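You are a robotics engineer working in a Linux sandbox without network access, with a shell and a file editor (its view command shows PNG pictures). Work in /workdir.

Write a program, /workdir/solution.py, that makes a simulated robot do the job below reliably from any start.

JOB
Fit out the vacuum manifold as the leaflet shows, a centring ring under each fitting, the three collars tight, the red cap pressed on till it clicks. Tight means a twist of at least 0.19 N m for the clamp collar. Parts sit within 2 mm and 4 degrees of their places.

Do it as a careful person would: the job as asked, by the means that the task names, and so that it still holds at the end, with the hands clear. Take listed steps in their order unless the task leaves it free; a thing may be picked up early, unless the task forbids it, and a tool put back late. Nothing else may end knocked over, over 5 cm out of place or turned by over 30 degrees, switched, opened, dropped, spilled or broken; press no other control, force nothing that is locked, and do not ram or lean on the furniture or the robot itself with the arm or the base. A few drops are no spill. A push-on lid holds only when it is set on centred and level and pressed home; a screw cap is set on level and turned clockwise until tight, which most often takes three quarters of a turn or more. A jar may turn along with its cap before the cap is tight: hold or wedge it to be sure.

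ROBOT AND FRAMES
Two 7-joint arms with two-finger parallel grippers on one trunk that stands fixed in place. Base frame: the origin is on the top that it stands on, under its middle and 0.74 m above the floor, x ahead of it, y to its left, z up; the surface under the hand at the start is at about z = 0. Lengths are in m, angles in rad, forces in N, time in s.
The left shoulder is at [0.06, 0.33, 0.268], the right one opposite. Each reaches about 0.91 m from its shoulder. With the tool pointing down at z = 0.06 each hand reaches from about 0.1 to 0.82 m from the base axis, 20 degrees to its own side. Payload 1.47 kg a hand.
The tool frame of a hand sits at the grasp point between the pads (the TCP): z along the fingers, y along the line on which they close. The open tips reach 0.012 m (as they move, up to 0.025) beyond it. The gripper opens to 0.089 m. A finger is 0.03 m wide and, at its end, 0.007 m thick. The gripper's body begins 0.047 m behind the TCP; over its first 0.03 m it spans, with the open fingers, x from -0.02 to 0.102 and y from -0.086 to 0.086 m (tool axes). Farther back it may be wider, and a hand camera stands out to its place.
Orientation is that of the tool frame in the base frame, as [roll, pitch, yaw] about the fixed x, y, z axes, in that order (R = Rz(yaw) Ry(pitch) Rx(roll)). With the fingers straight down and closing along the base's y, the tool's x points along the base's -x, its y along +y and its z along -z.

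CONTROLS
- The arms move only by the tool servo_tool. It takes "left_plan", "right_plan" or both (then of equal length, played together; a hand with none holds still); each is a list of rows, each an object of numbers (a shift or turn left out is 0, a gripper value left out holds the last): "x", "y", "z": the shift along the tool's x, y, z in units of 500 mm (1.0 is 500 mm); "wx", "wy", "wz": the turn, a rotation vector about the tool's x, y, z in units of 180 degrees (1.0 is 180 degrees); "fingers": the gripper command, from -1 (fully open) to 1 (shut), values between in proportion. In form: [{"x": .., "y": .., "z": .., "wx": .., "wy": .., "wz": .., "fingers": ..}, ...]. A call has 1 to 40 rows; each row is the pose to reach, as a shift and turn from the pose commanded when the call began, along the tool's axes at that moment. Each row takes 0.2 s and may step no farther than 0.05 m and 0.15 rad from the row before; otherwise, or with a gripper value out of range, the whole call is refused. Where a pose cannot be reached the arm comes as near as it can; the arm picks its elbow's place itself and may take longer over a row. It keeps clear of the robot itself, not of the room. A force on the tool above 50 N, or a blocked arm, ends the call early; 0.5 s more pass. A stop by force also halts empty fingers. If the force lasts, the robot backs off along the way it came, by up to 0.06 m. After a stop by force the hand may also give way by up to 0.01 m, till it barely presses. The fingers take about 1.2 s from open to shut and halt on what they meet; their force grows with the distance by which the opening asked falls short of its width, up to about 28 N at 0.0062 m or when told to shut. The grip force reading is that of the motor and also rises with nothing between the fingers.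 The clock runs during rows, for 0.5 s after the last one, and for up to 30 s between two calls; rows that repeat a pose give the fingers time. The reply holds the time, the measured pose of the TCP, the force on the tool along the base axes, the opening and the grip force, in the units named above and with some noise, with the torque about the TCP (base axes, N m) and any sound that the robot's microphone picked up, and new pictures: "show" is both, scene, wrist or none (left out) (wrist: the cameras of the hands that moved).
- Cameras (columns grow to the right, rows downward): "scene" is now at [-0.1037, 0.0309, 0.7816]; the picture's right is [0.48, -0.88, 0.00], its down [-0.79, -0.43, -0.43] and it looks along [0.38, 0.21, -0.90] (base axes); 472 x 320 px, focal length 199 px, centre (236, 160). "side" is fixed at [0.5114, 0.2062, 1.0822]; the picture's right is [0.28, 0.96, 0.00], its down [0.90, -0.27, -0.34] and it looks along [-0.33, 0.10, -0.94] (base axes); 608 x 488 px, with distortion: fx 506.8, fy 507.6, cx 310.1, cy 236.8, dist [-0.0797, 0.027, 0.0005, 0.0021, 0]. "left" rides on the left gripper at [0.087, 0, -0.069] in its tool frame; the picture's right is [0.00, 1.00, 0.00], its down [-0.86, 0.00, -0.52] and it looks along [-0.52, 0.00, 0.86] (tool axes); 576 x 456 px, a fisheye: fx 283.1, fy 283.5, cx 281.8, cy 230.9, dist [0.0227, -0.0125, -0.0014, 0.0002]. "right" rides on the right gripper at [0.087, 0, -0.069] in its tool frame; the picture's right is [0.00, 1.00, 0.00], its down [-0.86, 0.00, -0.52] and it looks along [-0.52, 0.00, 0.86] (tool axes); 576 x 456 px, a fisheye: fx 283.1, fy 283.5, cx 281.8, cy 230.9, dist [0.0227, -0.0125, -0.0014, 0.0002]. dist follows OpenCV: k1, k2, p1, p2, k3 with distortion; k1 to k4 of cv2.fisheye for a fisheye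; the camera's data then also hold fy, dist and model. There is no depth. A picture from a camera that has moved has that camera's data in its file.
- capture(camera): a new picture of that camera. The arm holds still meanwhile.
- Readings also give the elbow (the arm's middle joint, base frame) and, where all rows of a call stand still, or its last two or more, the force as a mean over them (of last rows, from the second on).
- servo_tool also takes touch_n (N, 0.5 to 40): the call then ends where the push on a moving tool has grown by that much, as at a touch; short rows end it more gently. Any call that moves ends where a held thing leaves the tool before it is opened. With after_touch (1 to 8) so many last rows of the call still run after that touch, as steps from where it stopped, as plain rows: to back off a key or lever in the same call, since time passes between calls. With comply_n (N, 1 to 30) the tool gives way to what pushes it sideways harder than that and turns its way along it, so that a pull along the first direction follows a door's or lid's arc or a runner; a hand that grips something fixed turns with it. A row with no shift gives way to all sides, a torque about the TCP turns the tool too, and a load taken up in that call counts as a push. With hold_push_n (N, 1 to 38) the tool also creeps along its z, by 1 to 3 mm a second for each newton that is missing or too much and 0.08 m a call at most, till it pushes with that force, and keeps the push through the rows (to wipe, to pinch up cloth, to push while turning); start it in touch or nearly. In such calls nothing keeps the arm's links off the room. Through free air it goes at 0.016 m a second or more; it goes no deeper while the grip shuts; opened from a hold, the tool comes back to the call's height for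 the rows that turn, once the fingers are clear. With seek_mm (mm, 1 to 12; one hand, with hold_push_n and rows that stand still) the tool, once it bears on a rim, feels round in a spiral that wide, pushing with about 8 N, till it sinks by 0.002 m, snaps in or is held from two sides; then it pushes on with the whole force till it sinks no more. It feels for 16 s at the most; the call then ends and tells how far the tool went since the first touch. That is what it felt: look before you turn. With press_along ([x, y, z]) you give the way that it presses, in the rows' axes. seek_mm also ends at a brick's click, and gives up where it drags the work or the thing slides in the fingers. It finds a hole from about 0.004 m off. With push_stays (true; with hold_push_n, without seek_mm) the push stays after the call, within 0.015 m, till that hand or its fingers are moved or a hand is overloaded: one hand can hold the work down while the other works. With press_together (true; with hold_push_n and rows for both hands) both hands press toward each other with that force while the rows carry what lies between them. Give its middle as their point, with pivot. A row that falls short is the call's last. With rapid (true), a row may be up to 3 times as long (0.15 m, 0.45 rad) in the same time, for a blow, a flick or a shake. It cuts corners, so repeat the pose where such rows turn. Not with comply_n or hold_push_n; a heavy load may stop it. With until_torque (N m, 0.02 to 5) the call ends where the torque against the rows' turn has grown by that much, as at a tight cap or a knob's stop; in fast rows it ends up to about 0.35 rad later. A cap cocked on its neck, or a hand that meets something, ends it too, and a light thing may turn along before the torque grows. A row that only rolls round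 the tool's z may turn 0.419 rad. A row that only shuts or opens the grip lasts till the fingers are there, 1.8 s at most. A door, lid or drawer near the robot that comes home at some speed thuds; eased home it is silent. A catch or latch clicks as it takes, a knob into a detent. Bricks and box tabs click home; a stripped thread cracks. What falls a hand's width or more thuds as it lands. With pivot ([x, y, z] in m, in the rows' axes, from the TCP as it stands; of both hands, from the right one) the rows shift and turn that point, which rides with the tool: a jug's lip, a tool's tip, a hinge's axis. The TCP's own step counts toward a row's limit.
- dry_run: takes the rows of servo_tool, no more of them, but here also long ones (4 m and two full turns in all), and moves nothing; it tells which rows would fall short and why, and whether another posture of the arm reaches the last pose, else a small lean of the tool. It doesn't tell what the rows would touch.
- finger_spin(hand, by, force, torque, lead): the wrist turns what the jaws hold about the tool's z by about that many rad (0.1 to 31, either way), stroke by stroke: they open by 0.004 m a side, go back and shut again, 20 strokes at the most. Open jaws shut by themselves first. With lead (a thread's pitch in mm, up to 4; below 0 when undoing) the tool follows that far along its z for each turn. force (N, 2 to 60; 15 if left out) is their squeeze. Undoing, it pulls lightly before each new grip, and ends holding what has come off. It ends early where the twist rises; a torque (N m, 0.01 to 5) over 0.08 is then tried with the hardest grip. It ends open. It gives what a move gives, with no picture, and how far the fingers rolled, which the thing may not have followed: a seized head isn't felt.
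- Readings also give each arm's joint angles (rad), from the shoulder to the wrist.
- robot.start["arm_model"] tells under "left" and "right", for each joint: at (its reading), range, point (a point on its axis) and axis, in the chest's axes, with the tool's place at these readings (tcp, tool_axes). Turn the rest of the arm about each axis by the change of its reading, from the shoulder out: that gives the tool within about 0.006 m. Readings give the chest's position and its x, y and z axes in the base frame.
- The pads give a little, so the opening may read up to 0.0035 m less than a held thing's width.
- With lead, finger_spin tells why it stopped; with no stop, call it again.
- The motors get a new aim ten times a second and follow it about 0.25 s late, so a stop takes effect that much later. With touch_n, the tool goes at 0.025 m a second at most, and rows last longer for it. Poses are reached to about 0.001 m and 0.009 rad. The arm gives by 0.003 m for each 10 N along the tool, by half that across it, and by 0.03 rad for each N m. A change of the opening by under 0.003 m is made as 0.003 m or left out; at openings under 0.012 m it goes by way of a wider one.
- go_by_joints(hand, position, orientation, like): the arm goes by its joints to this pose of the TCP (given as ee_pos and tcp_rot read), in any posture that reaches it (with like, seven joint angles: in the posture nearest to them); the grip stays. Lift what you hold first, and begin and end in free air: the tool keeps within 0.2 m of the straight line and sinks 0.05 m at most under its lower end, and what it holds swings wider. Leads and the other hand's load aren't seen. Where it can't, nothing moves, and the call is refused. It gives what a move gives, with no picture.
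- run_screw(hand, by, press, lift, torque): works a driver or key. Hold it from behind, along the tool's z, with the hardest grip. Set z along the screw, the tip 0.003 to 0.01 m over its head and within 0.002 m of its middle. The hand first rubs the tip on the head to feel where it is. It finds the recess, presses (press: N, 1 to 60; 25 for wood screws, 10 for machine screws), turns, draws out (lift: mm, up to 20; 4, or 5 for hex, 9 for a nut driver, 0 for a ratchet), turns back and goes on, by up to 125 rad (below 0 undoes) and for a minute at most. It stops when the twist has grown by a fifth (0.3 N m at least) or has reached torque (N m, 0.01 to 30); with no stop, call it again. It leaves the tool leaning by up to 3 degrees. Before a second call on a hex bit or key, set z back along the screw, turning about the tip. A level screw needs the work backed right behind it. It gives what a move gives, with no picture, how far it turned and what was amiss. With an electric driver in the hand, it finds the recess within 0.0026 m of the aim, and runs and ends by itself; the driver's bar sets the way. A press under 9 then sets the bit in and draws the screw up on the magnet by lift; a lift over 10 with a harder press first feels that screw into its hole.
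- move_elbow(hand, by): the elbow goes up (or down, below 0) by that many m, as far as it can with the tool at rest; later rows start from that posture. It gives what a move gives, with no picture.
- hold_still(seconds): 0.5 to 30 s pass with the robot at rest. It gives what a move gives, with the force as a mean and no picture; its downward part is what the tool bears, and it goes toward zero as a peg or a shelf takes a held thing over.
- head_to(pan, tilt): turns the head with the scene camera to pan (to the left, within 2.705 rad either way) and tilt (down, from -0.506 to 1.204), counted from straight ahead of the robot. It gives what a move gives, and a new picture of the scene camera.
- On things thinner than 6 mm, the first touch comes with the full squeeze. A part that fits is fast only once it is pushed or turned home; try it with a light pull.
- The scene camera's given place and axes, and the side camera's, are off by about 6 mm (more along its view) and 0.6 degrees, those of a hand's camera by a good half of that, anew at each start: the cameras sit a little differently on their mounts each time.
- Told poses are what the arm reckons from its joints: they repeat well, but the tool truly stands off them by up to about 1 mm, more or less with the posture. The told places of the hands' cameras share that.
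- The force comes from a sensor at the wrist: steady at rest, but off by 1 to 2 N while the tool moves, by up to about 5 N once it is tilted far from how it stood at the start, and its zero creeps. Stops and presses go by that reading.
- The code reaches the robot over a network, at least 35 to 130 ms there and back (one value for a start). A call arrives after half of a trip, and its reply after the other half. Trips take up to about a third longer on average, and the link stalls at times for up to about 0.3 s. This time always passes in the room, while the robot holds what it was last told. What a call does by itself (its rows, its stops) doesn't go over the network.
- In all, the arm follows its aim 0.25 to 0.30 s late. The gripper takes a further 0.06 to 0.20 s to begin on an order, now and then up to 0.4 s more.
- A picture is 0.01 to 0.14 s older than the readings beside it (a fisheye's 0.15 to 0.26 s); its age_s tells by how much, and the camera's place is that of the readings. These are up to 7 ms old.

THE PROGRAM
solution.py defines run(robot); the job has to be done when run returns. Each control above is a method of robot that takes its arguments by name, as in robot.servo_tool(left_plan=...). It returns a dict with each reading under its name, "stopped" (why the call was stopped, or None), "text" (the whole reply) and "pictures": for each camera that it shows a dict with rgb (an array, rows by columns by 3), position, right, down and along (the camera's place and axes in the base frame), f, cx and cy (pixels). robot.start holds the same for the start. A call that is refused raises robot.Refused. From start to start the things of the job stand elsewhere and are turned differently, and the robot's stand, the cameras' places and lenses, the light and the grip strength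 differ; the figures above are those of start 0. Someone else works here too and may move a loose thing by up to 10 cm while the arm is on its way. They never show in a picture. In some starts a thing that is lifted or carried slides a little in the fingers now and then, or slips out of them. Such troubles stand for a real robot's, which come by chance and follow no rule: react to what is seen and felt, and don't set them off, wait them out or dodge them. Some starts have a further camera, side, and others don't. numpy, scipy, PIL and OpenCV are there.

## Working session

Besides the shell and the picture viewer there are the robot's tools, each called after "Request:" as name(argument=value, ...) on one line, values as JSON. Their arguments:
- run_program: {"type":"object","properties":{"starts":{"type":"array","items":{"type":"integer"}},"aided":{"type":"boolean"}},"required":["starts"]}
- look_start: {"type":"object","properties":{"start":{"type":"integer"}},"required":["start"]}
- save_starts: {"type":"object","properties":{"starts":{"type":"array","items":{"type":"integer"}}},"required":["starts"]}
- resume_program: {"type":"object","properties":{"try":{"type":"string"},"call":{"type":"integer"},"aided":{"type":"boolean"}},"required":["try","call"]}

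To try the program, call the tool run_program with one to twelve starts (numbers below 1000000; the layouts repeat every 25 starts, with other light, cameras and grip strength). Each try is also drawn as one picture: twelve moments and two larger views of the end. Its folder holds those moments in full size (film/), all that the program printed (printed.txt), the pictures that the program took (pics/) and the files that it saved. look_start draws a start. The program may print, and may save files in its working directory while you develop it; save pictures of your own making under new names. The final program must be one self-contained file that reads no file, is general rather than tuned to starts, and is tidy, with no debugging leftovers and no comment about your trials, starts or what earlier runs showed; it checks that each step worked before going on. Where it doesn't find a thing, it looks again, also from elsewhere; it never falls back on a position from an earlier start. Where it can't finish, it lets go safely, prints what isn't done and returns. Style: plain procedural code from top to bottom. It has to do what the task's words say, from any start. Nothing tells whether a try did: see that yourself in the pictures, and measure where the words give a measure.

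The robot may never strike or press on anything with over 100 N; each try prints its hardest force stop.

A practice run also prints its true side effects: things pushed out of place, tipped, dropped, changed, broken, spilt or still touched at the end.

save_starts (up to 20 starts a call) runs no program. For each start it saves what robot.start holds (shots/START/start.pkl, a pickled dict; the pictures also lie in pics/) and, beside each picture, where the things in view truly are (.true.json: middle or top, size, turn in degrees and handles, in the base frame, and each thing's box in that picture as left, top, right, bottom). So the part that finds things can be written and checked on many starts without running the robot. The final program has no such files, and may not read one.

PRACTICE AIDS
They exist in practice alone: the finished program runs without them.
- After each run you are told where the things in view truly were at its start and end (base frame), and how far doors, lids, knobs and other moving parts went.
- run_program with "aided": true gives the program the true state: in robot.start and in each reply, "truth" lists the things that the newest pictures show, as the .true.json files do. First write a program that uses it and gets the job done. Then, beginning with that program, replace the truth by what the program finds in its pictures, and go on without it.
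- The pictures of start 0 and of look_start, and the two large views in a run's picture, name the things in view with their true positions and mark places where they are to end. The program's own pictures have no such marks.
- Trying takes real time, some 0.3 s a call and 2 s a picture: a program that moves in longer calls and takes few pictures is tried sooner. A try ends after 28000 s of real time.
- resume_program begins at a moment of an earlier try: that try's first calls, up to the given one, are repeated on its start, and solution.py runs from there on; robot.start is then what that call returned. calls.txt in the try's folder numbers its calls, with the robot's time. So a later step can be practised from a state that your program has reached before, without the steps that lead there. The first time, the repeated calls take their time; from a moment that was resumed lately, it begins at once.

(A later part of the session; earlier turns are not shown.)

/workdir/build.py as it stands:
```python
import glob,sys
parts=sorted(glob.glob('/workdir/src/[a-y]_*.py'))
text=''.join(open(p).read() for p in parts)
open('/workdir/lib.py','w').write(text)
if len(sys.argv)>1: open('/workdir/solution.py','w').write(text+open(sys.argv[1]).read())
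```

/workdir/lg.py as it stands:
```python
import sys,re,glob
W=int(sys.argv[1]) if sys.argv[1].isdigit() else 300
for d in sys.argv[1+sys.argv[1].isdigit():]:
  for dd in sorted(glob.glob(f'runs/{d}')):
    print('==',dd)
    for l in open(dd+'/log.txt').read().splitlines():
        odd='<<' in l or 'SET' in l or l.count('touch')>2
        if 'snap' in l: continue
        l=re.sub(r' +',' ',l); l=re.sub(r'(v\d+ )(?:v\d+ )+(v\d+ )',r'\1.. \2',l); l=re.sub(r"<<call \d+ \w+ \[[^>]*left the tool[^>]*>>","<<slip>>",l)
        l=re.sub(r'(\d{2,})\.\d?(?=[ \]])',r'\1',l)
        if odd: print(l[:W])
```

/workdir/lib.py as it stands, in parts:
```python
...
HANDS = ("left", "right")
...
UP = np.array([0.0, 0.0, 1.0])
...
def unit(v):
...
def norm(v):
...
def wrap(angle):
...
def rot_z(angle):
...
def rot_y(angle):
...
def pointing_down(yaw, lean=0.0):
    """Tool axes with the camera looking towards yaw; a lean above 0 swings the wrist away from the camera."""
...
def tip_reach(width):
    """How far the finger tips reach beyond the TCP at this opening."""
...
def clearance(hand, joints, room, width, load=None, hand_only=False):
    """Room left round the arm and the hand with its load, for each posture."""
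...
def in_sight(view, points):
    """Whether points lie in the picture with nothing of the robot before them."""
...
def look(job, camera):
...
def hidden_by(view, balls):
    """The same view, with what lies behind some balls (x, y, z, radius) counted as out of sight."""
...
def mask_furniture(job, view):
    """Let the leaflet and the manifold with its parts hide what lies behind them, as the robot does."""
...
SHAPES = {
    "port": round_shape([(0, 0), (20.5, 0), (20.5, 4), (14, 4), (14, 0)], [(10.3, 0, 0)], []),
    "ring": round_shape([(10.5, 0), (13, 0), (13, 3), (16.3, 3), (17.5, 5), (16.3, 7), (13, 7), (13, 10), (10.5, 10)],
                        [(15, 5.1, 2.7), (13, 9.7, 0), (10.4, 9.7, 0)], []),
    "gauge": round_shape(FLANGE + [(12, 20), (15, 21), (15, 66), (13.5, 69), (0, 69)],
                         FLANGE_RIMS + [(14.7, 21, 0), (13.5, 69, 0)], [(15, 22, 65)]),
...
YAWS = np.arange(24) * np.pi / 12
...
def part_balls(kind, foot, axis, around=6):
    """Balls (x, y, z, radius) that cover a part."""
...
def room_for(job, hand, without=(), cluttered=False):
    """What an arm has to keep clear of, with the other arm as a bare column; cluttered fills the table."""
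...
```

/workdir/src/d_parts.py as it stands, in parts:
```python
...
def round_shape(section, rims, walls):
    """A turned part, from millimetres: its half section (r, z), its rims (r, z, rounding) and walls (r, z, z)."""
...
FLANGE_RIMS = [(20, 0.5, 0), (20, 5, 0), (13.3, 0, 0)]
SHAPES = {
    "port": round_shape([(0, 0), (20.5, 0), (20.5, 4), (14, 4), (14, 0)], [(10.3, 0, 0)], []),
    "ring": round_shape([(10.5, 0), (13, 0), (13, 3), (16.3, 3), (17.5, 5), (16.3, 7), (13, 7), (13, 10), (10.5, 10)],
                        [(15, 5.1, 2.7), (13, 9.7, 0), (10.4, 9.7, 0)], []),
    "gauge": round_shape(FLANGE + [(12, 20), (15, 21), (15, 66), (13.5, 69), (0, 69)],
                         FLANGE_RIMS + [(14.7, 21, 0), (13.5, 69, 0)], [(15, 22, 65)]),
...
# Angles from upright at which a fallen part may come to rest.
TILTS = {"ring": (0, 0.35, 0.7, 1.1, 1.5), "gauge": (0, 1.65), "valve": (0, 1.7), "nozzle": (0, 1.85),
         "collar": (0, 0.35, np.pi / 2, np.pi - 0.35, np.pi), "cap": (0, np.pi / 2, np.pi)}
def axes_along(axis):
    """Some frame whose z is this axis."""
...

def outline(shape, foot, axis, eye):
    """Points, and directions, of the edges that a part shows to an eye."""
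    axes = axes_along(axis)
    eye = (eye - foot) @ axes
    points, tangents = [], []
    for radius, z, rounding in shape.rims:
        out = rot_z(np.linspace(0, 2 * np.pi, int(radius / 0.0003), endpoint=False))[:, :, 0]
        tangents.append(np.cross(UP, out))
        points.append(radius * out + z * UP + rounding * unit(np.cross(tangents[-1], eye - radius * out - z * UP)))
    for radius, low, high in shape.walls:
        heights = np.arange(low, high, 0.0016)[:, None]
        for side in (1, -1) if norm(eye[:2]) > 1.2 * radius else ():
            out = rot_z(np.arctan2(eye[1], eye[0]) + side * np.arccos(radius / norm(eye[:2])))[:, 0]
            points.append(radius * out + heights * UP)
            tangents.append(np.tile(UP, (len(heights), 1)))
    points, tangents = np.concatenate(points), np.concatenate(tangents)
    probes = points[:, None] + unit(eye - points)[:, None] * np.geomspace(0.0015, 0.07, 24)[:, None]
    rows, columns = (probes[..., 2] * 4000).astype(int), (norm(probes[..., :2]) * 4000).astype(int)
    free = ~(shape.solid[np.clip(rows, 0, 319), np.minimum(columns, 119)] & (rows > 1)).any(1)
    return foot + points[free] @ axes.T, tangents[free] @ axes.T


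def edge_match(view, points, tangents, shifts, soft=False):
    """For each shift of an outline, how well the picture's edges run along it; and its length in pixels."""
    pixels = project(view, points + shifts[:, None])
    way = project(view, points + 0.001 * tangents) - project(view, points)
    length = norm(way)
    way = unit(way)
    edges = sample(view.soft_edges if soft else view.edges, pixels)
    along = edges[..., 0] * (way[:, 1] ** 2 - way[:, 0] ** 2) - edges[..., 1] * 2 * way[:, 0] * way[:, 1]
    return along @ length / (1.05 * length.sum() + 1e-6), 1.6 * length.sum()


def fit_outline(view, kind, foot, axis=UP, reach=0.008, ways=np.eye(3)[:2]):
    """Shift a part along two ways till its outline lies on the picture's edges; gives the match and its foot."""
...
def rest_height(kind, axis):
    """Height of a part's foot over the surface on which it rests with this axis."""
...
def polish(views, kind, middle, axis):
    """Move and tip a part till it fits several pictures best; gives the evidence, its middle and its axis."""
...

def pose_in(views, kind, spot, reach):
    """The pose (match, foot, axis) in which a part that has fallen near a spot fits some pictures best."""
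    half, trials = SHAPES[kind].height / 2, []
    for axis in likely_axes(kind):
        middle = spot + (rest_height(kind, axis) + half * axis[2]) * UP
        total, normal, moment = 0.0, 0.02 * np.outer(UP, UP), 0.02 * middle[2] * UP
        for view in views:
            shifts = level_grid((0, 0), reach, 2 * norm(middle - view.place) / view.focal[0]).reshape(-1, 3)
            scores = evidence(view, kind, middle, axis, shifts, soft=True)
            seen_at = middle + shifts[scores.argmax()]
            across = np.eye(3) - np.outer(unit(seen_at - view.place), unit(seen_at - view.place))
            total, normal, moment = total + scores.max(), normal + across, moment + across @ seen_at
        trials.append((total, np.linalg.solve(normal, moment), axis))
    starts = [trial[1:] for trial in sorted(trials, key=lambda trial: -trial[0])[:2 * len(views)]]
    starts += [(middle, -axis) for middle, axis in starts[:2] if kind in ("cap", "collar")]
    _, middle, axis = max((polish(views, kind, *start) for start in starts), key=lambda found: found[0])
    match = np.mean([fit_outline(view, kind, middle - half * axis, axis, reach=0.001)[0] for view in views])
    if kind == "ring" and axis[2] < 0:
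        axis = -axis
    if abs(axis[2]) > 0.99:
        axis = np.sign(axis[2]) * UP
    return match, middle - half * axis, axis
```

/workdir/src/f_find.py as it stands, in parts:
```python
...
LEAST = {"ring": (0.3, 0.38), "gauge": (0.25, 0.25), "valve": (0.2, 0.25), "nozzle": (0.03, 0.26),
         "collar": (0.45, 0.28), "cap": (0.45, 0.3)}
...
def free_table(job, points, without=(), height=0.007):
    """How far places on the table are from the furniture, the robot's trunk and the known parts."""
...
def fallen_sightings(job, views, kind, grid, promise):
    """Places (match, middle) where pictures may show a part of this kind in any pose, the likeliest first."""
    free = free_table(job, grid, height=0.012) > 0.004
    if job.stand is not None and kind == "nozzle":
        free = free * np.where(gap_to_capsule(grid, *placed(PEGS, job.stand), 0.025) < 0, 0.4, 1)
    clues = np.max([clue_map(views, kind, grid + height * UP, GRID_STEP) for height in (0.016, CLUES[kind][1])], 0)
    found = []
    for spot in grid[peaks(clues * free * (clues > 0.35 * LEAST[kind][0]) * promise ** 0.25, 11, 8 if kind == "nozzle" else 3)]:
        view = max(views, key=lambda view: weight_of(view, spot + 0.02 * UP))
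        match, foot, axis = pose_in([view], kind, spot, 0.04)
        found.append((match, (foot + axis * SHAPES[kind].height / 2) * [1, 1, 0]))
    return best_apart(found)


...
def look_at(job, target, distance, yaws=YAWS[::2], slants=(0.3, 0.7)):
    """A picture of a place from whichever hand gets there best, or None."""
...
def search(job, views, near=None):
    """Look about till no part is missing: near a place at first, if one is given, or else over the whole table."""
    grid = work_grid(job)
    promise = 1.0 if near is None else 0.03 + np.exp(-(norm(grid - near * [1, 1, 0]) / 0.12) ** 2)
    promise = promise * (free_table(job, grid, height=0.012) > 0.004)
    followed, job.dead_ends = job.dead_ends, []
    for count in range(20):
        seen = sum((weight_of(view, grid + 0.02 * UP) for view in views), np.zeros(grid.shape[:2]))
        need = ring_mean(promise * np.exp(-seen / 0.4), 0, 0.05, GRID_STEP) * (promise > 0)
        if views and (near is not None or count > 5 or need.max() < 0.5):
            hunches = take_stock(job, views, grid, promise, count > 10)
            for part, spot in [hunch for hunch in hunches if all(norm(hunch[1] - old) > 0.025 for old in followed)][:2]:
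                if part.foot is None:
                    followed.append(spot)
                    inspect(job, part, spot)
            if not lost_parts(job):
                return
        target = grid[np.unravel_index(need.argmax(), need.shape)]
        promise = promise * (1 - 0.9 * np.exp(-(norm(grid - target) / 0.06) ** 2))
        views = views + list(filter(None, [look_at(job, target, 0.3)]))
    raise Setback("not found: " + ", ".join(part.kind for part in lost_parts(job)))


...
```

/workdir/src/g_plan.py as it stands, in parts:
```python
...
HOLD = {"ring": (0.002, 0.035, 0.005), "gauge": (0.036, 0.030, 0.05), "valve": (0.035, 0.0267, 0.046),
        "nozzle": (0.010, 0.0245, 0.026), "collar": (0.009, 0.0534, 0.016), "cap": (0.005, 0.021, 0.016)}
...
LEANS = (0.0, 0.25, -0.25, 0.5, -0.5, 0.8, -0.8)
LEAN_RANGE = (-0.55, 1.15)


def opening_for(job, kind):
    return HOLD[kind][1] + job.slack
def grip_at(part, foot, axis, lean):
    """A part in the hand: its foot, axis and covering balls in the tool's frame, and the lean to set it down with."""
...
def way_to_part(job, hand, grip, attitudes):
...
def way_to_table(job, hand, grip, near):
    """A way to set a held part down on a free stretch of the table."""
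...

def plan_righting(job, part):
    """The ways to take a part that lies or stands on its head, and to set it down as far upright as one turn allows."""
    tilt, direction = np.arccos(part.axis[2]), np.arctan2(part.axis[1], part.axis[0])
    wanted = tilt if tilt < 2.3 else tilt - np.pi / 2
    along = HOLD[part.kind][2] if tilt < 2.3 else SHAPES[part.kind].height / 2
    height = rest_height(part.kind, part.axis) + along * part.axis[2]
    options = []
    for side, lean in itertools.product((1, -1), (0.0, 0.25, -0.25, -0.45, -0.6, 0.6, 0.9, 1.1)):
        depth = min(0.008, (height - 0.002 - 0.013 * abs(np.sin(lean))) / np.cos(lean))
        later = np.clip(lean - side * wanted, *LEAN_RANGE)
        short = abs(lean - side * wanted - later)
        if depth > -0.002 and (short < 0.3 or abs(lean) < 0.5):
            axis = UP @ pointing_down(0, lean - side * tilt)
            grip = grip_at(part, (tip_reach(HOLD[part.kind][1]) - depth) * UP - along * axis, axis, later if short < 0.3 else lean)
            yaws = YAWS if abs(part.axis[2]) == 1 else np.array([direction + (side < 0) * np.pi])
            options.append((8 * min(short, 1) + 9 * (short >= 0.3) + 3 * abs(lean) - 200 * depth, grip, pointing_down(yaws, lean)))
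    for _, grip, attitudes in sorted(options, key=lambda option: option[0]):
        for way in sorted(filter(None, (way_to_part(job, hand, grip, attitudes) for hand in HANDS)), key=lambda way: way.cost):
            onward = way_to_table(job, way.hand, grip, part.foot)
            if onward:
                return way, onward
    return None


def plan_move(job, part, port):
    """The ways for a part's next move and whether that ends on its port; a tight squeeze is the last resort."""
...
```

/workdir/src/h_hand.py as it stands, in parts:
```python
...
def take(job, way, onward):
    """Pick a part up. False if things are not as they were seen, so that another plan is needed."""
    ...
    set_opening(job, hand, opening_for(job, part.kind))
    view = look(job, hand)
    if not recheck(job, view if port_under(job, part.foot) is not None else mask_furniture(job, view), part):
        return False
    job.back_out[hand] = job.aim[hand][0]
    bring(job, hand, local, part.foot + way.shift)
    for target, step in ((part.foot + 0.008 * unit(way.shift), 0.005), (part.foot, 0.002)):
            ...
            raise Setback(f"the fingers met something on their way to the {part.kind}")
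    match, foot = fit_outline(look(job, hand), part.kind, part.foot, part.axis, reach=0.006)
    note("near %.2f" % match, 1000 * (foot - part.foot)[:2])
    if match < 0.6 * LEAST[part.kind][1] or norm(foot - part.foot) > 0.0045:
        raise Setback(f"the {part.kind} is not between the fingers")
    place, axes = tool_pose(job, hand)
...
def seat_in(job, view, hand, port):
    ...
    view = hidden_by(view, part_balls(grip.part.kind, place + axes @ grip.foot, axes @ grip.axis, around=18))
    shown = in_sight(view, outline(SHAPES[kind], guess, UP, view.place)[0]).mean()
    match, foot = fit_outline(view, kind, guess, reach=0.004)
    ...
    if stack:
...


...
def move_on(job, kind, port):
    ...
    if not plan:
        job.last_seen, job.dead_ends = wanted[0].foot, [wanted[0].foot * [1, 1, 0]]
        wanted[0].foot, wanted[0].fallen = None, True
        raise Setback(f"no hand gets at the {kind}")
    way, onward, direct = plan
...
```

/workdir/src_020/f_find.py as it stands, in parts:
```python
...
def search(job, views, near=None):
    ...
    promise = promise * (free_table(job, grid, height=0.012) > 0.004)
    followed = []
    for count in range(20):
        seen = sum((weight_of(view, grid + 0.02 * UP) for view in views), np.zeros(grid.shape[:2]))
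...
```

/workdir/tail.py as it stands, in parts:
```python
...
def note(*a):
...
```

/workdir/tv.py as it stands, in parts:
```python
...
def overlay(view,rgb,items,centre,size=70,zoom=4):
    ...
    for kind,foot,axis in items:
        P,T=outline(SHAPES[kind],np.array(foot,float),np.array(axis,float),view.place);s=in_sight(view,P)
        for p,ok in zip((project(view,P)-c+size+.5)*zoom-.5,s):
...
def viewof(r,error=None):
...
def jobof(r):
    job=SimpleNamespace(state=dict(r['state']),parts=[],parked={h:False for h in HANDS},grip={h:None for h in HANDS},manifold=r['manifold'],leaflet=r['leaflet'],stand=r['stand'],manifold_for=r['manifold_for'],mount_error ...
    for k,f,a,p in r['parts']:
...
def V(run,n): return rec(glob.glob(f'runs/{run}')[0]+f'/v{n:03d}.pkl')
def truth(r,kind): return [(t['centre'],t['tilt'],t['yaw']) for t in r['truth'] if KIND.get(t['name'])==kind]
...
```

```bash
cd /workdir && cat > sh.py <<'E'
# usage: sh.py run kind n1 n2 ... : crop round the true place of the (tilted or loose) part with the program's belief overlaid
from tv import *
import sys
def show(run,kind,n,size=70,zoom=3):
    r=V(run,n);v=viewof(r)
    ts=[t for t in truth(r,kind) if t[0][2]<0.06]
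    ts.sort(key=lambda t:-min(t[1],30)+(t[0][2]==0.021))
    if not ts: return None
    c=np.array(ts[0][0])
    bel=[(k,f,a) for k,f,a,p in r['parts'] if k==kind and f is not None and norm(f-c)<0.06]
    print(run,n,ts[0],[( (f+a*SHAPES[k].height/2).round(4),a.round(2)) for k,f,a in bel])
    return overlay(v,r['picture']['rgb'],bel,c,size=size,zoom=zoom)
if __name__=='__main__':
    ims=[]
    for a in sys.argv[1:]:
        run,kind,ns=a.split(':')
        ims+=[show(run,kind,int(n)) for n in ns.split(',')]
    ims=[i for i in ims if i is not None]
    while len(ims)%4 and len(ims)>4: ims.append(ims[0]*0)
    cv2.imwrite('v/a.png',np.vstack([np.hstack(ims[k:k+4]) for k in range(0,len(ims),4)]))
E
python3 lg.py 250 021_start18 2>&1 | head -6;python3 lg.py 200 021_start21 2>&1 | grep -A4 -m1 "^collar"; python3 sh.py 021_start14:nozzle:78,79 021_start15:ring:50,51,130,131
```

```text
== runs/021_start18
SET: dropped on purpose; v32 .. v34 inspect 0.76/2 [225 450 15] [ 0. 0. 10]; v35 v36 inspect 0.66/2 [215 380 15 ] [1.7 0.2 9.8]; v37 .. v39 inspect 0.73/2 [243 333 4.3] [ 3.8 -0.4 9.2]; 
ring0 l c2.8 l0.60>0.21 <<stage>>; v40 hover 0.73 [2. 0.2 0. ]; v41 near 0.68 [ 0. -0.2]; <<slip>> 
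SET: the fingers did not get the ring; 
ring0 l c2.7 l0.60>0.21 <<stage>>; v42 hover 0.74 [-10 -3.8 0. ]; 
SET: no hand gets at the ring; v51 .. v55 inspect 0.29/2 [222 451 5.4] [ 0. 0. 10]; v56 .. v72 
collar2 l c7.0 l0.45>1.15 <<stage>>; v207 hover 0.07 [11 3.5 0. ]; v208 .. v216 inspect 0.44/2 [469 -37 27 ] [-4.8 8.7 0.2]; 
SET: no hand gets at the collar; v217 .. v219 inspect 0.26/2 [217 71 32] [10 -0.2 0.4]; v220 v221 inspect 0.17/2 [288 250 4.6] [-9.6 1.5 2.5]; v222 .. v224 inspect 0.48/2 [286 243 13] [-9.8 0.2 -1.9];
SET: not found: collar; v249 .. v251 inspect 0.20/2 [ 370 -408 40] [-0.1 10 -0.4]; v252 v253 inspect 0.49/2 [470 -37 26] [-4.7 8.8 -0. ]; 
SET: no hand gets at the collar; v254 .. v256 inspect 0.39/2 [290 126 55] [-10 -0. 0.4]; 
SET: no hand gets at the collar; 
021_start14 78 ([0.433, 0.169, 0.013], 105, -12.0) [(array([0.4333, 0.1693, 0.0144]), array([ 0.49,  0.84, -0.23]))]
021_start14 79 ([0.433, 0.169, 0.013], 105, -12.0) [(array([0.433 , 0.1714, 0.0144]), array([ 0.49,  0.84, -0.23]))]
021_start15 50 ([0.479, 0.339, 0.017], 90, 114.0) []
021_start15 51 ([0.479, 0.339, 0.017], 90, 114.0) []
021_start15 130 ([0.496, 0.341, 0.017], 90, -179.0) []
021_start15 131 ([0.496, 0.341, 0.017], 90, -179.0) []
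```

View /workdir/v/a.png

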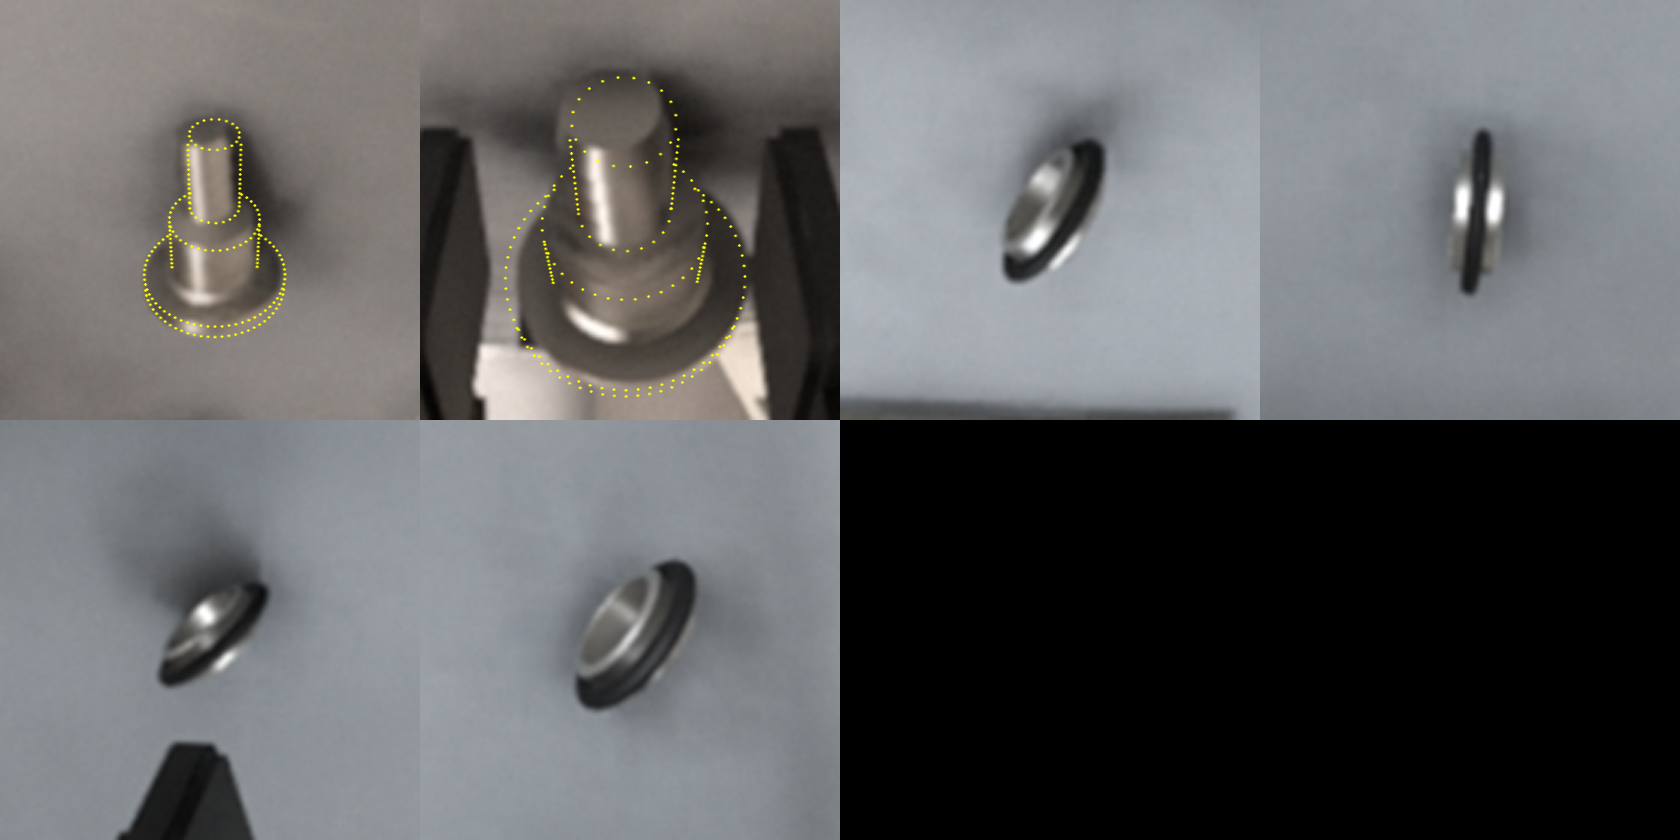

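```bash
cd /workdir && python3 lg.py 700 021_start21 2>&1 | grep -B2 -A1 "not found: nozzle" | cut -c1-560; python3 lg.py 900 021_start21 2>&1 | grep -B1 "^collar2 l c7" | cut -c1-300;  grep -m1 -B2 "met something" runs/021_start15/log.txt | tr -s ' ' | cut -c1-250; python3 - <<'E'
from tv import *
for run,kind in (('021_start21','nozzle'),('021_start21','collar'),('021_start18','ring')):
    last=None
    for n in range(20,260):
        try: r=V(run,n)
        except: break
        t=[t for t in truth(r,kind) if t[1]>5]
        if t and t!=last: print(run,kind,n,t); last=t
E
```

```text
nozzle2 l c0.4 l0.00>0.00 ; v66 hover 0.51 [0.5 1.4 0. ]; v67 near 0.48 [ 0.4 -0.3]; <<call 382 servo_tool ['heard: thud']>> 
SET: dropped on purpose; v68 .. v70 inspect 0.22/2 [261 368 12] [ 0.5 8.4 -5.4]; v71 v72 inspect 0.28/2 [408 516 15] [-6.7 6.9 -2.6]; v73 .. v75 inspect 0.40/2 [293 329 -13] [-10 -0.3 -0.8]; v76 .. v78 inspect 0.20/2 [269 561 -4.7] [ 0. 0. 10]; v79 v80 inspect 0.22/2 [288 518 20] [-9.6 0.8 -2.5]; v81 .. v97 
SET: not found: nozzle; v98 .. v100 inspect 0.14/2 [ 93 801 20 ] [-0.2 -8.4 -5.4]; v101 inspect 0.00/1 [561 361 20] [ 9.4 -2.1 -2.8]; v102 .. v104 inspect 0.32/2 [287 453 30] [ 9.3 -0.9 -3.6]; 
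nozzle2 l c1.7 l0.60>1.15 <<stage>>; v105 hover 0.05 [5. 0.5 0. ]; v106 .. v108 inspect 0.09/2 [-66 500 26] [10 0.7 0.2]; v109 v110 inspect 0.20/2 [260 478 -6.9] [-1. 1.7 9.8]; v111 .. v113 inspect 0.23/2 [243 355 -28] [-0. 10 -1.]; v114 v115 inspect 0.30/2 [407 517 17] [-7. 6.7 -2.4]; 
SET: no hand gets at the collar; v204 .. v206 inspect 0.34/2 [284 442 23] [-9.9 0.8 -0.8]; 
collar2 l c7.0 l0.45>1.15 <<stage>>; v207 hover 0.07 [11 3.5 0. ]; v208 .. v216 inspect 0.44/2 [469 -37 27 ] [-4.8 8.7 0.2]; 
SET: no hand gets at the nozzle; v302 v303 v304 inspect 0.34/2 [275.7 287.3 -9.6] [ 6.9 -6.9 -2.1]; v305 v306 inspect 0.24/2 [149.3 177.4 43.7] [-6.6 6.6 -3.7]; v307 v308 v309 inspect 0.18/2 [ 23.9 281.7 -33.4] [-5.8 -8. -1.5]; v310 v311 v312 inspect
collar2 l c7.9 l0.25>-0.25 <<stage>>; v319 hover 0.49 [ 1. -0.1 0. ]; 
SET: the fingers met something on their way to the collar; 
021_start21 collar 142 [([0.465, -0.028, 0.027], 90, -152.0)]
021_start18 ring 32 [([0.247, 0.333, 0.01], 25, 81.0)]
021_start18 ring 42 [([0.237, 0.329, 0.01], 24, 90.0)]
```

```bash
cd /workdir && python3 - <<'E'
from tv import *
for n in (68,71,72,114,115,116): 
    r=V('021_start21',n);print(n,[t for t in r['truth'] if 'nozz' in t['name']])
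r=V('021_start15',319);job=jobof(r);print([(p.kind,p.foot.round(3),p.axis.round(2)) for p in job.parts if p.port is None and p.foot is not None])
E
python3 sh.py 021_start21:nozzle:71,72,114,115 021_start18:ring:40,41,42 021_start15:collar:319
```

```text
68 []
71 []
72 []
114 []
115 []
116 []
[('collar', array([ 0.271, -0.106,  0.   ]), array([0., 0., 1.])), ('collar', array([-0.118, -0.047,  0.   ]), array([0., 0., 1.])), ('collar', array([0.141, 0.202, 0.   ]), array([0., 0., 1.])), ('cap', array([0.078, 0.012, 0.   ]), array([0., 0., 1.])), ('nozzle', array([0.192, 0.214, 0.029]), array([-0.64,  0.64, -0.43]))]
021_start18 40 ([0.247, 0.333, 0.01], 25, 81.0) [(array([0.2456, 0.3335, 0.0096]), array([ 0.38, -0.04,  0.92])), (array([0.2169, 0.3804, 0.0221]), array([0., 0., 1.]))]
021_start18 41 ([0.247, 0.333, 0.01], 25, 81.0) [(array([0.2476, 0.3337, 0.0096]), array([ 0.38, -0.04,  0.92])), (array([0.2169, 0.3804, 0.0221]), array([0., 0., 1.]))]
021_start18 42 ([0.237, 0.329, 0.01], 24, 90.0) [(array([0.2476, 0.3337, 0.0096]), array([ 0.38, -0.04,  0.92])), (array([0.2169, 0.3804, 0.0221]), array([0., 0., 1.]))]
021_start15 319 ([0.141, 0.202, 0.011], 0, 43.0) [(array([0.141 , 0.2023, 0.011 ]), array([0., 0., 1.]))]
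```

View /workdir/v/a.png

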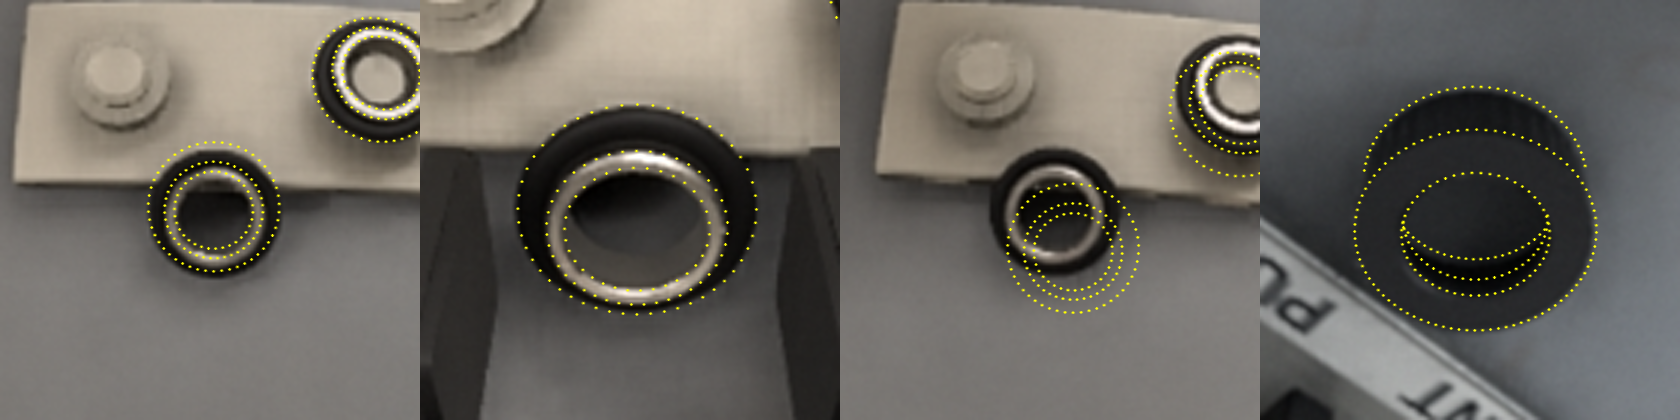

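```bash
cd /workdir && python3 - <<'E'
import re
def sub(f,a,b,n=1):
    s=open('src/'+f).read(); assert s.count(a)>=1,(f,a); assert n==0 or s.count(a)==n,(f,a,s.count(a)); open('src/'+f,'w').write(s.replace(a,b))
def swap(f,name,new):
    s=open('src/'+f).read(); m=re.search(r'^def %s\(.*?(?=^\n\n|\Z)'%name,s,re.S|re.M); assert m,name
    open('src/'+f,'w').write(s[:m.start()]+new+s[m.end():])
open('ed.py','w').write('''import re
def sub(f,a,b,n=1):
    s=open('src/'+f).read(); assert s.count(a)>=1,(f,a); assert n==0 or s.count(a)==n,(f,a,s.count(a)); open('src/'+f,'w').write(s.replace(a,b))
def swap(f,name,new):
    s=open('src/'+f).read(); m=re.search(r'^def %s\\(.*?(?=^\\n\\n|\\Z)'%name,s,re.S|re.M); assert m,name
    open('src/'+f,'w').write(s[:m.start()]+new+s[m.end():])
''')
sub('d_parts.py','''    "ring": round_shape([(10.5, 0), (13, 0), (13, 3), (16.3, 3), (17.5, 5), (16.3, 7), (13, 7), (13, 10), (10.5, 10)],
                        [(15, 5.1, 2.7), (13, 9.7, 0), (10.4, 9.7, 0)], []),
''','''    "ring": round_shape(RING, RING_RIMS, []),
    "tipped ring": round_shape(RING, RING_RIMS + [(15, 4.9, -2.7), (13, 0.3, 0), (10.4, 0.3, 0), (13.3, 2.7, 0), (13.3, 7.3, 0)], []),
''')
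sub('d_parts.py','''SHAPES = {
''','''RING = [(10.5, 0), (13, 0), (13, 3), (16.3, 3), (17.5, 5), (16.3, 7), (13, 7), (13, 10), (10.5, 10)]
RING_RIMS = [(15, 5.1, 2.7), (13, 9.7, 0), (10.4, 9.7, 0)]
SHAPES = {
''')
sub('d_parts.py','''def outline(shape, foot, axis, eye):
    """Points, and directions, of the edges that a part shows to an eye."""
    axes = axes_along(axis)
''','''def outline(kind, foot, axis, eye):
    """Points, and directions, of the edges that a part shows to an eye."""
    shape, axes = SHAPES["tipped ring" if kind == "ring" and axis[2] < 0.7 else kind], axes_along(axis)
''')
sub('d_parts.py','outline(SHAPES[kind], ','outline(kind, ',2)
sub('d_parts.py','''def edge_match(''','''def share_shown(view, kind, foot, axis=UP):
    return in_sight(view, outline(kind, foot, axis, view.place)[0]).mean()


def edge_match(''')
sub('d_parts.py','"ring": (0, 0.35, 0.7, 1.1, 1.5)','"ring": (0, 0.35, 0.7, 1.1, np.pi / 2)')
sub('h_hand.py','in_sight(view, outline(SHAPES[kind], guess, UP, view.place)[0]).mean()','share_shown(view, kind, guess)')
s=open('src/d_parts.py').read()
a=s.index('    _, middle, axis = max((polish(views, kind, *start)')
tail=s[a:]
s=s[:a]+'    return best_pose(views, kind, starts)\n'
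s=s.replace('def pose_in(','''def best_pose(views, kind, starts):
    """The best pose (match, foot, axis) that polishing some (middle, axis) leads to."""
    half = SHAPES[kind].height / 2
'''+tail+'\n\ndef pose_in(')
open('src/d_parts.py','w').write(s)
swap('f_find.py','inspect','''def mask_parts(job, view):
    """Let the loose parts whose places are known hide what lies behind them."""
    balls = [part_balls(part.kind, part.foot, part.axis, around=12) for part in job.parts if part.foot is not None and part.port is None]
    return hidden_by(view, np.vstack(balls)) if balls else view


def look_round(job, spot, earlier):
    """A close picture of a spot from a side well away from those of earlier pictures, or None."""
    apart = np.min([np.full(len(YAWS), np.pi)] + [np.abs(wrap(YAWS - np.arctan2(*(spot - view.place)[1::-1]))) for view in earlier], 0)
    for least in (2.2, 1.3, 0.7):
        view = look_at(job, spot, 0.19, YAWS[apart > least][::2], (0.45, 0.2))
        if view:
            return mask_parts(job, view)
    return None


def inspect(job, part, spot):
    """Fit a part near a spot in two close pictures, and take it as found if a third one bears that out."""
    kind, least, views = part.kind, LEAST[part.kind][1], []
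    for _ in range(2):
        views += filter(None, [look_round(job, spot + 0.01 * UP, views)])
    if not views:
        return
    match, foot, axis = pose_in(views, kind, spot, 0.04)
    note("inspect %.2f/%d" % (match, len(views)), 1000 * foot, 10 * axis)
    middle = foot + axis * SHAPES[kind].height / 2
    if match < 0.85 * least or foot[2] < rest_height(kind, axis) - 0.008 or free_table(job, middle, height=middle[2]) < 0:
        return
    witness = look_round(job, middle, views)
    if witness and share_shown(witness, kind, foot, axis) > 0.5:
        note("witness %.2f" % fit_outline(witness, kind, foot, axis, reach=0.004)[0])
        if fit_outline(witness, kind, foot, axis, reach=0.004)[0] < 0.7 * least:
            return
        match, foot, axis = best_pose(views + [witness], kind, [(middle, axis)])
    else:
        least += 0.05
    raised = foot[2] - rest_height(kind, axis)
    note("%.2f %.1f" % (match, 1000 * raised))
    if match > least and raised > -0.005:
        part.foot, part.axis, part.fallen = foot - raised * (raised < 0.0025) * UP, axis, False
''')
sub('f_find.py','''    followed, job.dead_ends = job.dead_ends, []
''','''    followed = []
''')
sub('f_find.py','''    free = free_table(job, grid, height=0.012) > 0.004
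    if job.stand''','''    views, free = [mask_parts(job, view) for view in views], free_table(job, grid, height=0.012) > 0.004
    if job.stand''')
sub('h_hand.py','''        job.last_seen, job.dead_ends = wanted[0].foot, [wanted[0].foot * [1, 1, 0]]
        wanted[0].foot, wanted[0].fallen = None, True
''','''        job.last_seen, wanted[0].foot, wanted[0].fallen = wanted[0].foot, None, True
''')
sub('j_run.py',' dead_ends=[],','')
sub('h_hand.py','''    match, foot = fit_outline(look(job, hand), part.kind, part.foot, part.axis, reach=0.006)
    note("near %.2f" % match, 1000 * (foot - part.foot)[:2])
    if match < 0.6 * LEAST[part.kind][1] or norm(foot - part.foot) > 0.0045:
''','''    view = look(job, hand)
    here, nearby = (fit_outline(view, part.kind, part.foot, part.axis, reach)[0] for reach in (0.0025, 0.009))
    note("near %.2f/%.2f" % (here, nearby))
    if here < max(0.45 * LEAST[part.kind][1], 0.6 * nearby):
''')
swap('g_plan.py','plan_righting','''def flange_in_the_way(grip):
    """Whether the fingers would close on a fitting's flange instead of its body."""
    shape, width = SHAPES[grip.part.kind], HOLD[grip.part.kind][1]
    if shape.radius < width / 2 + 0.002:
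        return False
    chord = grip.foot + 0.005 * grip.axis + np.linspace(-0.016, 0.016, 9)[:, None] * np.cross(grip.axis, [0, 1, 0])
    return ((np.abs(chord[:, 0]) < 0.016) & (chord[:, 2] < tip_reach(width) + 0.001)).any()


def righting_grips(job, part):
    """(cost, grip, tool axes) for the holds on a part that is not upright; those that let it be stood up cost least."""
    tilt, direction = np.arccos(part.axis[2]), np.arctan2(part.axis[1], part.axis[0])
    along = HOLD[part.kind][2] if tilt < 2.3 else SHAPES[part.kind].height / 2
    height = rest_height(part.kind, part.axis) + along * part.axis[2]
    for side, lean in itertools.product((1, -1), (0.0, 0.25, -0.25, -0.45, -0.6, 0.6, 0.9, 1.1)):
        slant = wrap(lean - side * tilt)
        later = np.clip(slant, *LEAN_RANGE)
        if abs(slant - later) < RIGHTS_ITSELF[part.kind]:
            toll = 3 * abs(slant - later) / RIGHTS_ITSELF[part.kind]
        elif tilt > 2.3 and abs(slant - later) < 1.85:
            later, toll = slant - np.sign(slant) * max(abs(slant - later), np.pi / 2), 8 * max(abs(slant - later) - np.pi / 2, 0)
        else:
            later, toll = np.clip(lean, *LEAN_RANGE), 12
        axis = UP @ pointing_down(0, slant)
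        attitudes = rot_z(direction) @ rot_y(tilt) @ pointing_down(YAWS, slant)
        for axes, offset in itertools.product(attitudes, (0.0, 0.008, -0.008)):
            sag = 0.013 * abs(axes[2, 0]) + offset * axes[2, 0] + abs(axes[2, 1]) * (opening_for(job, part.kind) / 2 + 0.003)
            deepest = min(0.008, (height - 0.002 - sag) / max(-axes[2, 2], 0.01))
            for depth in (deepest, deepest - 0.005) if axes[2, 2] < -0.4 and abs(axes[2, 1]) < 0.52 else ():
                grip = grip_at(part, [offset, 0, tip_reach(HOLD[part.kind][1]) - depth] - along * axis, axis, later)
                if depth > -0.002 and not flange_in_the_way(grip):
                    yield toll + 3 * np.arccos(-axes[2, 2]) + 5 * abs(axes[2, 1]) + 250 * abs(offset) + 300 * (0.008 - depth), grip, axes


def plan_righting(job, part):
    """The ways to take a part that is not upright and to set it down as far upright as one turn allows."""
    best, onwards = (np.inf, None), {}
    for (toll, grip, axes), hand in itertools.product(sorted(righting_grips(job, part), key=lambda option: option[0]), HANDS):
        way = toll + 1.5 < best[0] and onwards.get((hand, grip.lean), True) and way_to_part(job, hand, grip, [axes])
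        if way and toll + way.cost < best[0] and clearance(hand, way.near, room_for(job, hand, [part]), HOLD[part.kind][1])[0] > 0:
            onward = onwards[hand, grip.lean] = way_to_table(job, hand, grip, part.foot)
            best = (toll + way.cost, (way, onward)) if onward else best
    return best[1]
''')
sub('g_plan.py','''LEAN_RANGE = (-0.55, 1.15)
''','''LEAN_RANGE = (-0.55, 1.15)
# How far from upright a part may be let go and still drop on to its foot.
RIGHTS_ITSELF = {"ring": 1.0, "gauge": 0.3, "valve": 0.35, "nozzle": 0.45, "collar": 0.7, "cap": 0.4}
''')
E
sed -i 's/P,T=outline(SHAPES\[kind\],/P,T=outline(kind,/' tv.py; python3 build.py; cat > t27.py <<'E'
from tv import *
from multiprocessing import Pool
def one(a):
    run,kind,ns=a
    rs=[V(run,n) for n in ns];job=jobof(rs[-1]);vs=[mask_parts(job,mask_furniture(job,viewof(r))) for r in rs]
    t=[t for t in truth(rs[-1],kind) if t[1]>5][0]
    t0=time.time();m,f,ax=pose_in(vs,kind,np.array(t[0])*[1,1,0]+[0.01,0,0],0.04);t1=time.time()
    p=[p for p in job.parts if p.kind==kind and p.foot is None][0];p.foot,p.axis=f-min(0,f[2]-rest_height(kind,ax))*UP,ax
    pl=plan_move(job,p,None)
    return f"{a} {t} {m:.2f} {(f+ax*SHAPES[kind].height/2).round(3)} {ax.round(2)} {t1-t0:.1f}s plan {time.time()-t1:.1f}s "+(str((pl[0].hand,round(pl[0].cost,1),pl[0].axes[2].round(2),pl[0].grip.foot.round(3),round(pl[0].grip.lean,2),(pointing_down(0,pl[0].grip.lean)@pl[0].grip.axis)[2].round(2),job.margin)) if pl else 'none')
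with Pool(2) as P:
    for l in P.imap(one,[('021_start15','ring',(50,51)),('021_start15','ring',(130,131)),('021_start15','ring',(141,142)),('021_start18','ring',(38,39)),('021_start21','collar',(252,253)),('021_start15','nozzle',(197,198)),('021_start14','nozzle',(71,72)),('021_start14','cap',(125,126)),('021_start15','gauge',(160,161))]): print(l)
E
export OMP_NUM_THREADS=1 OPENBLAS_NUM_THREADS=1; python3 t27.py
```

```text
('021_start15', 'ring', (50, 51)) ([0.479, 0.339, 0.017], 90, 114.0) 0.38 [0.48  0.339 0.019] [0.92 0.4  0.  ] 5.5s plan 2.3s ('left', np.float64(0.7), array([ 0.25,  0.  , -0.97]), array([0.005, 0.   , 0.018]), np.float64(-0.55), np.float64(0.72), 0.004)
('021_start15', 'ring', (130, 131)) ([0.496, 0.341, 0.017], 90, -179.0) 0.37 [0.496 0.341 0.016] [-0.   -1.    0.05] 4.9s plan 2.8s ('left', np.float64(0.3), array([ 0.25,  0.  , -0.97]), array([0.005, 0.   , 0.018]), np.float64(-0.55), np.float64(0.75), 0.004)
('021_start15', 'ring', (141, 142)) ([0.496, 0.341, 0.017], 90, -179.0) 0.36 [0.496 0.341 0.016] [-0.    1.    0.06] 5.6s plan 1.5s ('left', np.float64(0.2), array([ 0.25,  0.  , -0.97]), array([0.005, 0.   , 0.018]), np.float64(-0.55), np.float64(0.76), 0.004)
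('021_start18', 'ring', (38, 39)) ([0.247, 0.333, 0.01], 25, 81.0) 0.73 [0.246 0.333 0.009] [ 0.38 -0.04  0.92] 4.9s plan 1.0s ('left', np.float64(1.5), array([-0.07, -0.27, -0.96]), array([-0.001,  0.   ,  0.03 ]), np.float64(0.21), np.float64(1.0), 0.004)
('021_start21', 'collar', (252, 253)) ([0.465, -0.028, 0.027], 90, -152.0) 0.49 [ 0.465 -0.028  0.026] [-0.47  0.88 -0.  ] 5.5s plan 0.7s ('left', np.float64(1.8), array([-0.  ,  0.26, -0.97]), array([-0.016,  0.   ,  0.019]), np.float64(1.15), np.float64(0.91), 0.004)
('021_start15', 'nozzle', (197, 198)) ([0.267, 0.292, 0.013], 105, -45.0) 0.33 [0.267 0.292 0.012] [ 0.85  0.48 -0.24] 3.8s plan 0.5s ('left', np.float64(1.4), array([-0.55,  0.25, -0.79]), array([-0.024,  0.   ,  0.035]), np.float64(1.15), np.float64(1.0), 0.004)
('021_start14', 'nozzle', (71, 72)) ([0.391, 0.218, 0.013], 106, 39.0) 0.31 [0.391 0.218 0.014] [-0.29  0.92 -0.27] 3.7s plan 0.4s ('left', np.float64(1.3), array([-0.43, -0.25, -0.87]), array([-0.026,  0.   ,  0.029]), np.float64(1.15), np.float64(0.97), 0.004)
('021_start14', 'cap', (125, 126)) ([0.392, 0.044, 0.01], 88, 84.0) 0.58 [0.392 0.043 0.011] [ 0.99 -0.15  0.  ] 1.2s plan 0.3s ('left', np.float64(1.1), array([-0.25,  0.  , -0.97]), array([-0.007,  0.   ,  0.026]), np.float64(1.15), np.float64(0.99), 0.004)
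('021_start15', 'gauge', (160, 161)) ([0.509, 0.296, 0.018], 95, 99.0) 0.55 [0.51  0.296 0.018] [ 0.98 -0.15 -0.08] 5.1s plan 0.4s ('left', np.float64(1.1), array([-0.25,  0.  , -0.97]), array([-0.049,  0.   ,  0.03 ]), np.float64(1.15), np.float64(0.97), 0.004)/workdir/lib.py:1355: RuntimeWarning: invalid value encountered in arccos
  yield toll + 3 * np.arccos(-axes[2, 2]) + 5 * abs(axes[2, 1]) + 250 * abs(offset) + 300 * (0.008 - depth), grip, axes
```

```bash
cd /workdir && python3 - <<'E'
from ed import *
sub('g_plan.py','3 * np.arccos(-axes[2, 2])','3.3 * norm(axes[2, :2])')
E
python3 build.py; cat > t28.py <<'E'
from tv import *
import lib
cases=[((50,51),[0.479,0.339,0.0175],[0.914,0.407,0]),((130,131),[0.496,0.341,0.0175],[0,1,0]),((141,142),[0.496,0.341,0.0175],[0,1,0])]
data=[([viewof(V('021_start15',n)) for n in ns],np.array(m),unit(np.array(a,float)),ns) for ns,m,a in cases]
def score(tag,rims,show=False):
    lib.SHAPES['tipped ring']=round_shape(RING,rims,[]);out=[];ims=[]
    for vs,m,a,ns in data:
        s,f,ax=best_pose(vs,'ring',[(m,a)]);out.append((round(s,2),(1000*(f+ax*0.005-m)).round(1).tolist()))
        ims+=[overlay(v,V('021_start15',n)['picture']['rgb'],[('ring',f,ax)],m,size=35,zoom=5) for v,n in zip(vs,ns)]
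    print(tag,out)
    if show: cv2.imwrite('v/a.png',np.hstack(ims[:4]))
O=[(15,5.1,2.7),(15,4.9,-2.7)]
score('all',RING_RIMS + [(15, 4.9, -2.7), (13, 0.3, 0), (10.4, 0.3, 0), (13.3, 2.7, 0), (13.3, 7.3, 0)],True)
score('no contact',RING_RIMS + [(15, 4.9, -2.7), (13, 0.3, 0), (10.4, 0.3, 0)])
score('O only',O)
score('O+outer',O+[(13,0.3,0),(13,9.7,0)])
score('O+inner',O+[(10.4,0.3,0),(10.4,9.7,0)])
score('O+contact',O+[(13.3, 2.7, 0), (13.3, 7.3, 0)])
E
python3 t28.py
```

```text
all [(np.float64(0.38), [1.0, 0.0, 1.0]), (np.float64(0.37), [0.0, 0.5, -1.0]), (np.float64(0.35), [0.0, -0.5, 0.5])]
no contact [(np.float64(0.37), [1.0, 0.0, 0.5]), (np.float64(0.36), [0.0, 0.0, -0.5]), (np.float64(0.35), [0.0, -0.5, -0.5])]
O only [(np.float64(0.45), [2.5, 0.0, 0.0]), (np.float64(0.45), [0.0, -0.5, -1.5]), (np.float64(0.43), [0.0, -0.5, -0.5])]
O+outer [(np.float64(0.38), [1.0, 0.0, -2.0]), (np.float64(0.39), [0.0, 0.5, -1.0]), (np.float64(0.37), [0.0, -0.5, -0.5])]
O+inner [(np.float64(0.42), [1.0, 0.0, 0.0]), (np.float64(0.41), [0.0, 0.0, -1.0]), (np.float64(0.39), [0.0, -0.5, -0.5])]
O+contact [(np.float64(0.46), [1.0, -0.5, 1.5]), (np.float64(0.47), [0.0, 1.0, -1.0]), (np.float64(0.43), [0.0, -1.0, -1.0])]
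```

View /workdir/v/a.png

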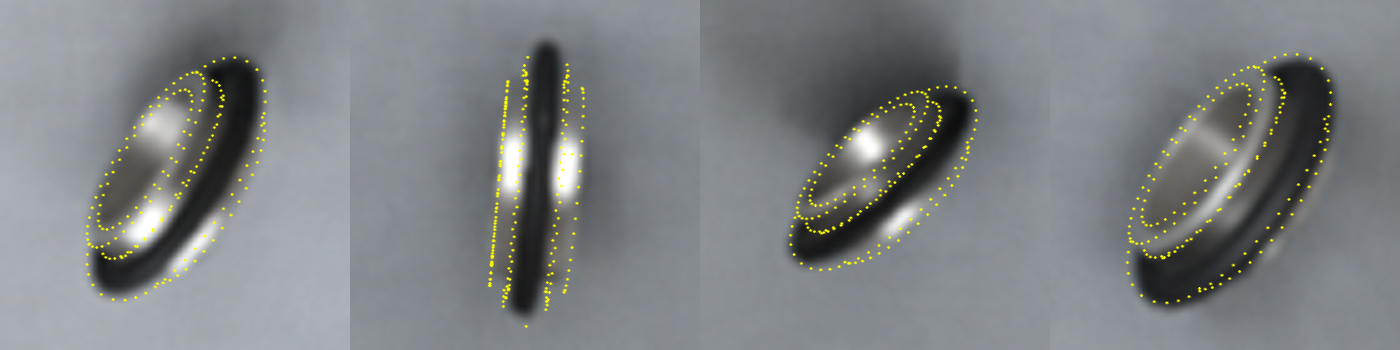

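```bash
cd /workdir && python3 - <<'E'
s=open('t28.py').read()
s=s[:s.index("O=[(15")]+'''
for r,rr,zc in ((15.6,2.0,2.0),(15.3,2.3,2.0),(15.3,2.3,1.5),(15.6,2.0,1.5)):
    RING=[(10.5, 0), (13, 0), (13, 3.5), (16.3, 3.5), (17.3, 5), (16.3, 6.5), (13, 6.5), (13, 10), (10.5, 10)]
    score(str((r,rr,zc)),[(r,5,rr),(r,5,-rr),(13.3,5-zc,0),(13.3,5+zc,0)])
'''
open('t28.py','w').write(s)
E
python3 t28.py
```

```text
(15.6, 2.0, 2.0) [(np.float64(0.61), [1.0, -0.5, 0.0]), (np.float64(0.52), [-0.5, 0.0, 0.0]), (np.float64(0.5), [0.0, -1.0, 0.0])]
(15.3, 2.3, 2.0) [(np.float64(0.55), [1.0, -0.5, 0.5]), (np.float64(0.48), [-0.5, 0.0, 0.5]), (np.float64(0.48), [0.0, -0.5, 1.0])]
(15.3, 2.3, 1.5) [(np.float64(0.54), [1.5, 0.0, 0.0]), (np.float64(0.52), [-0.5, 0.0, 0.5]), (np.float64(0.5), [0.0, -0.5, 0.5])]
(15.6, 2.0, 1.5) [(np.float64(0.59), [1.5, 0.0, -0.5]), (np.float64(0.56), [-0.5, 0.0, 0.0]), (np.float64(0.56), [0.0, 0.0, -0.5])]
```

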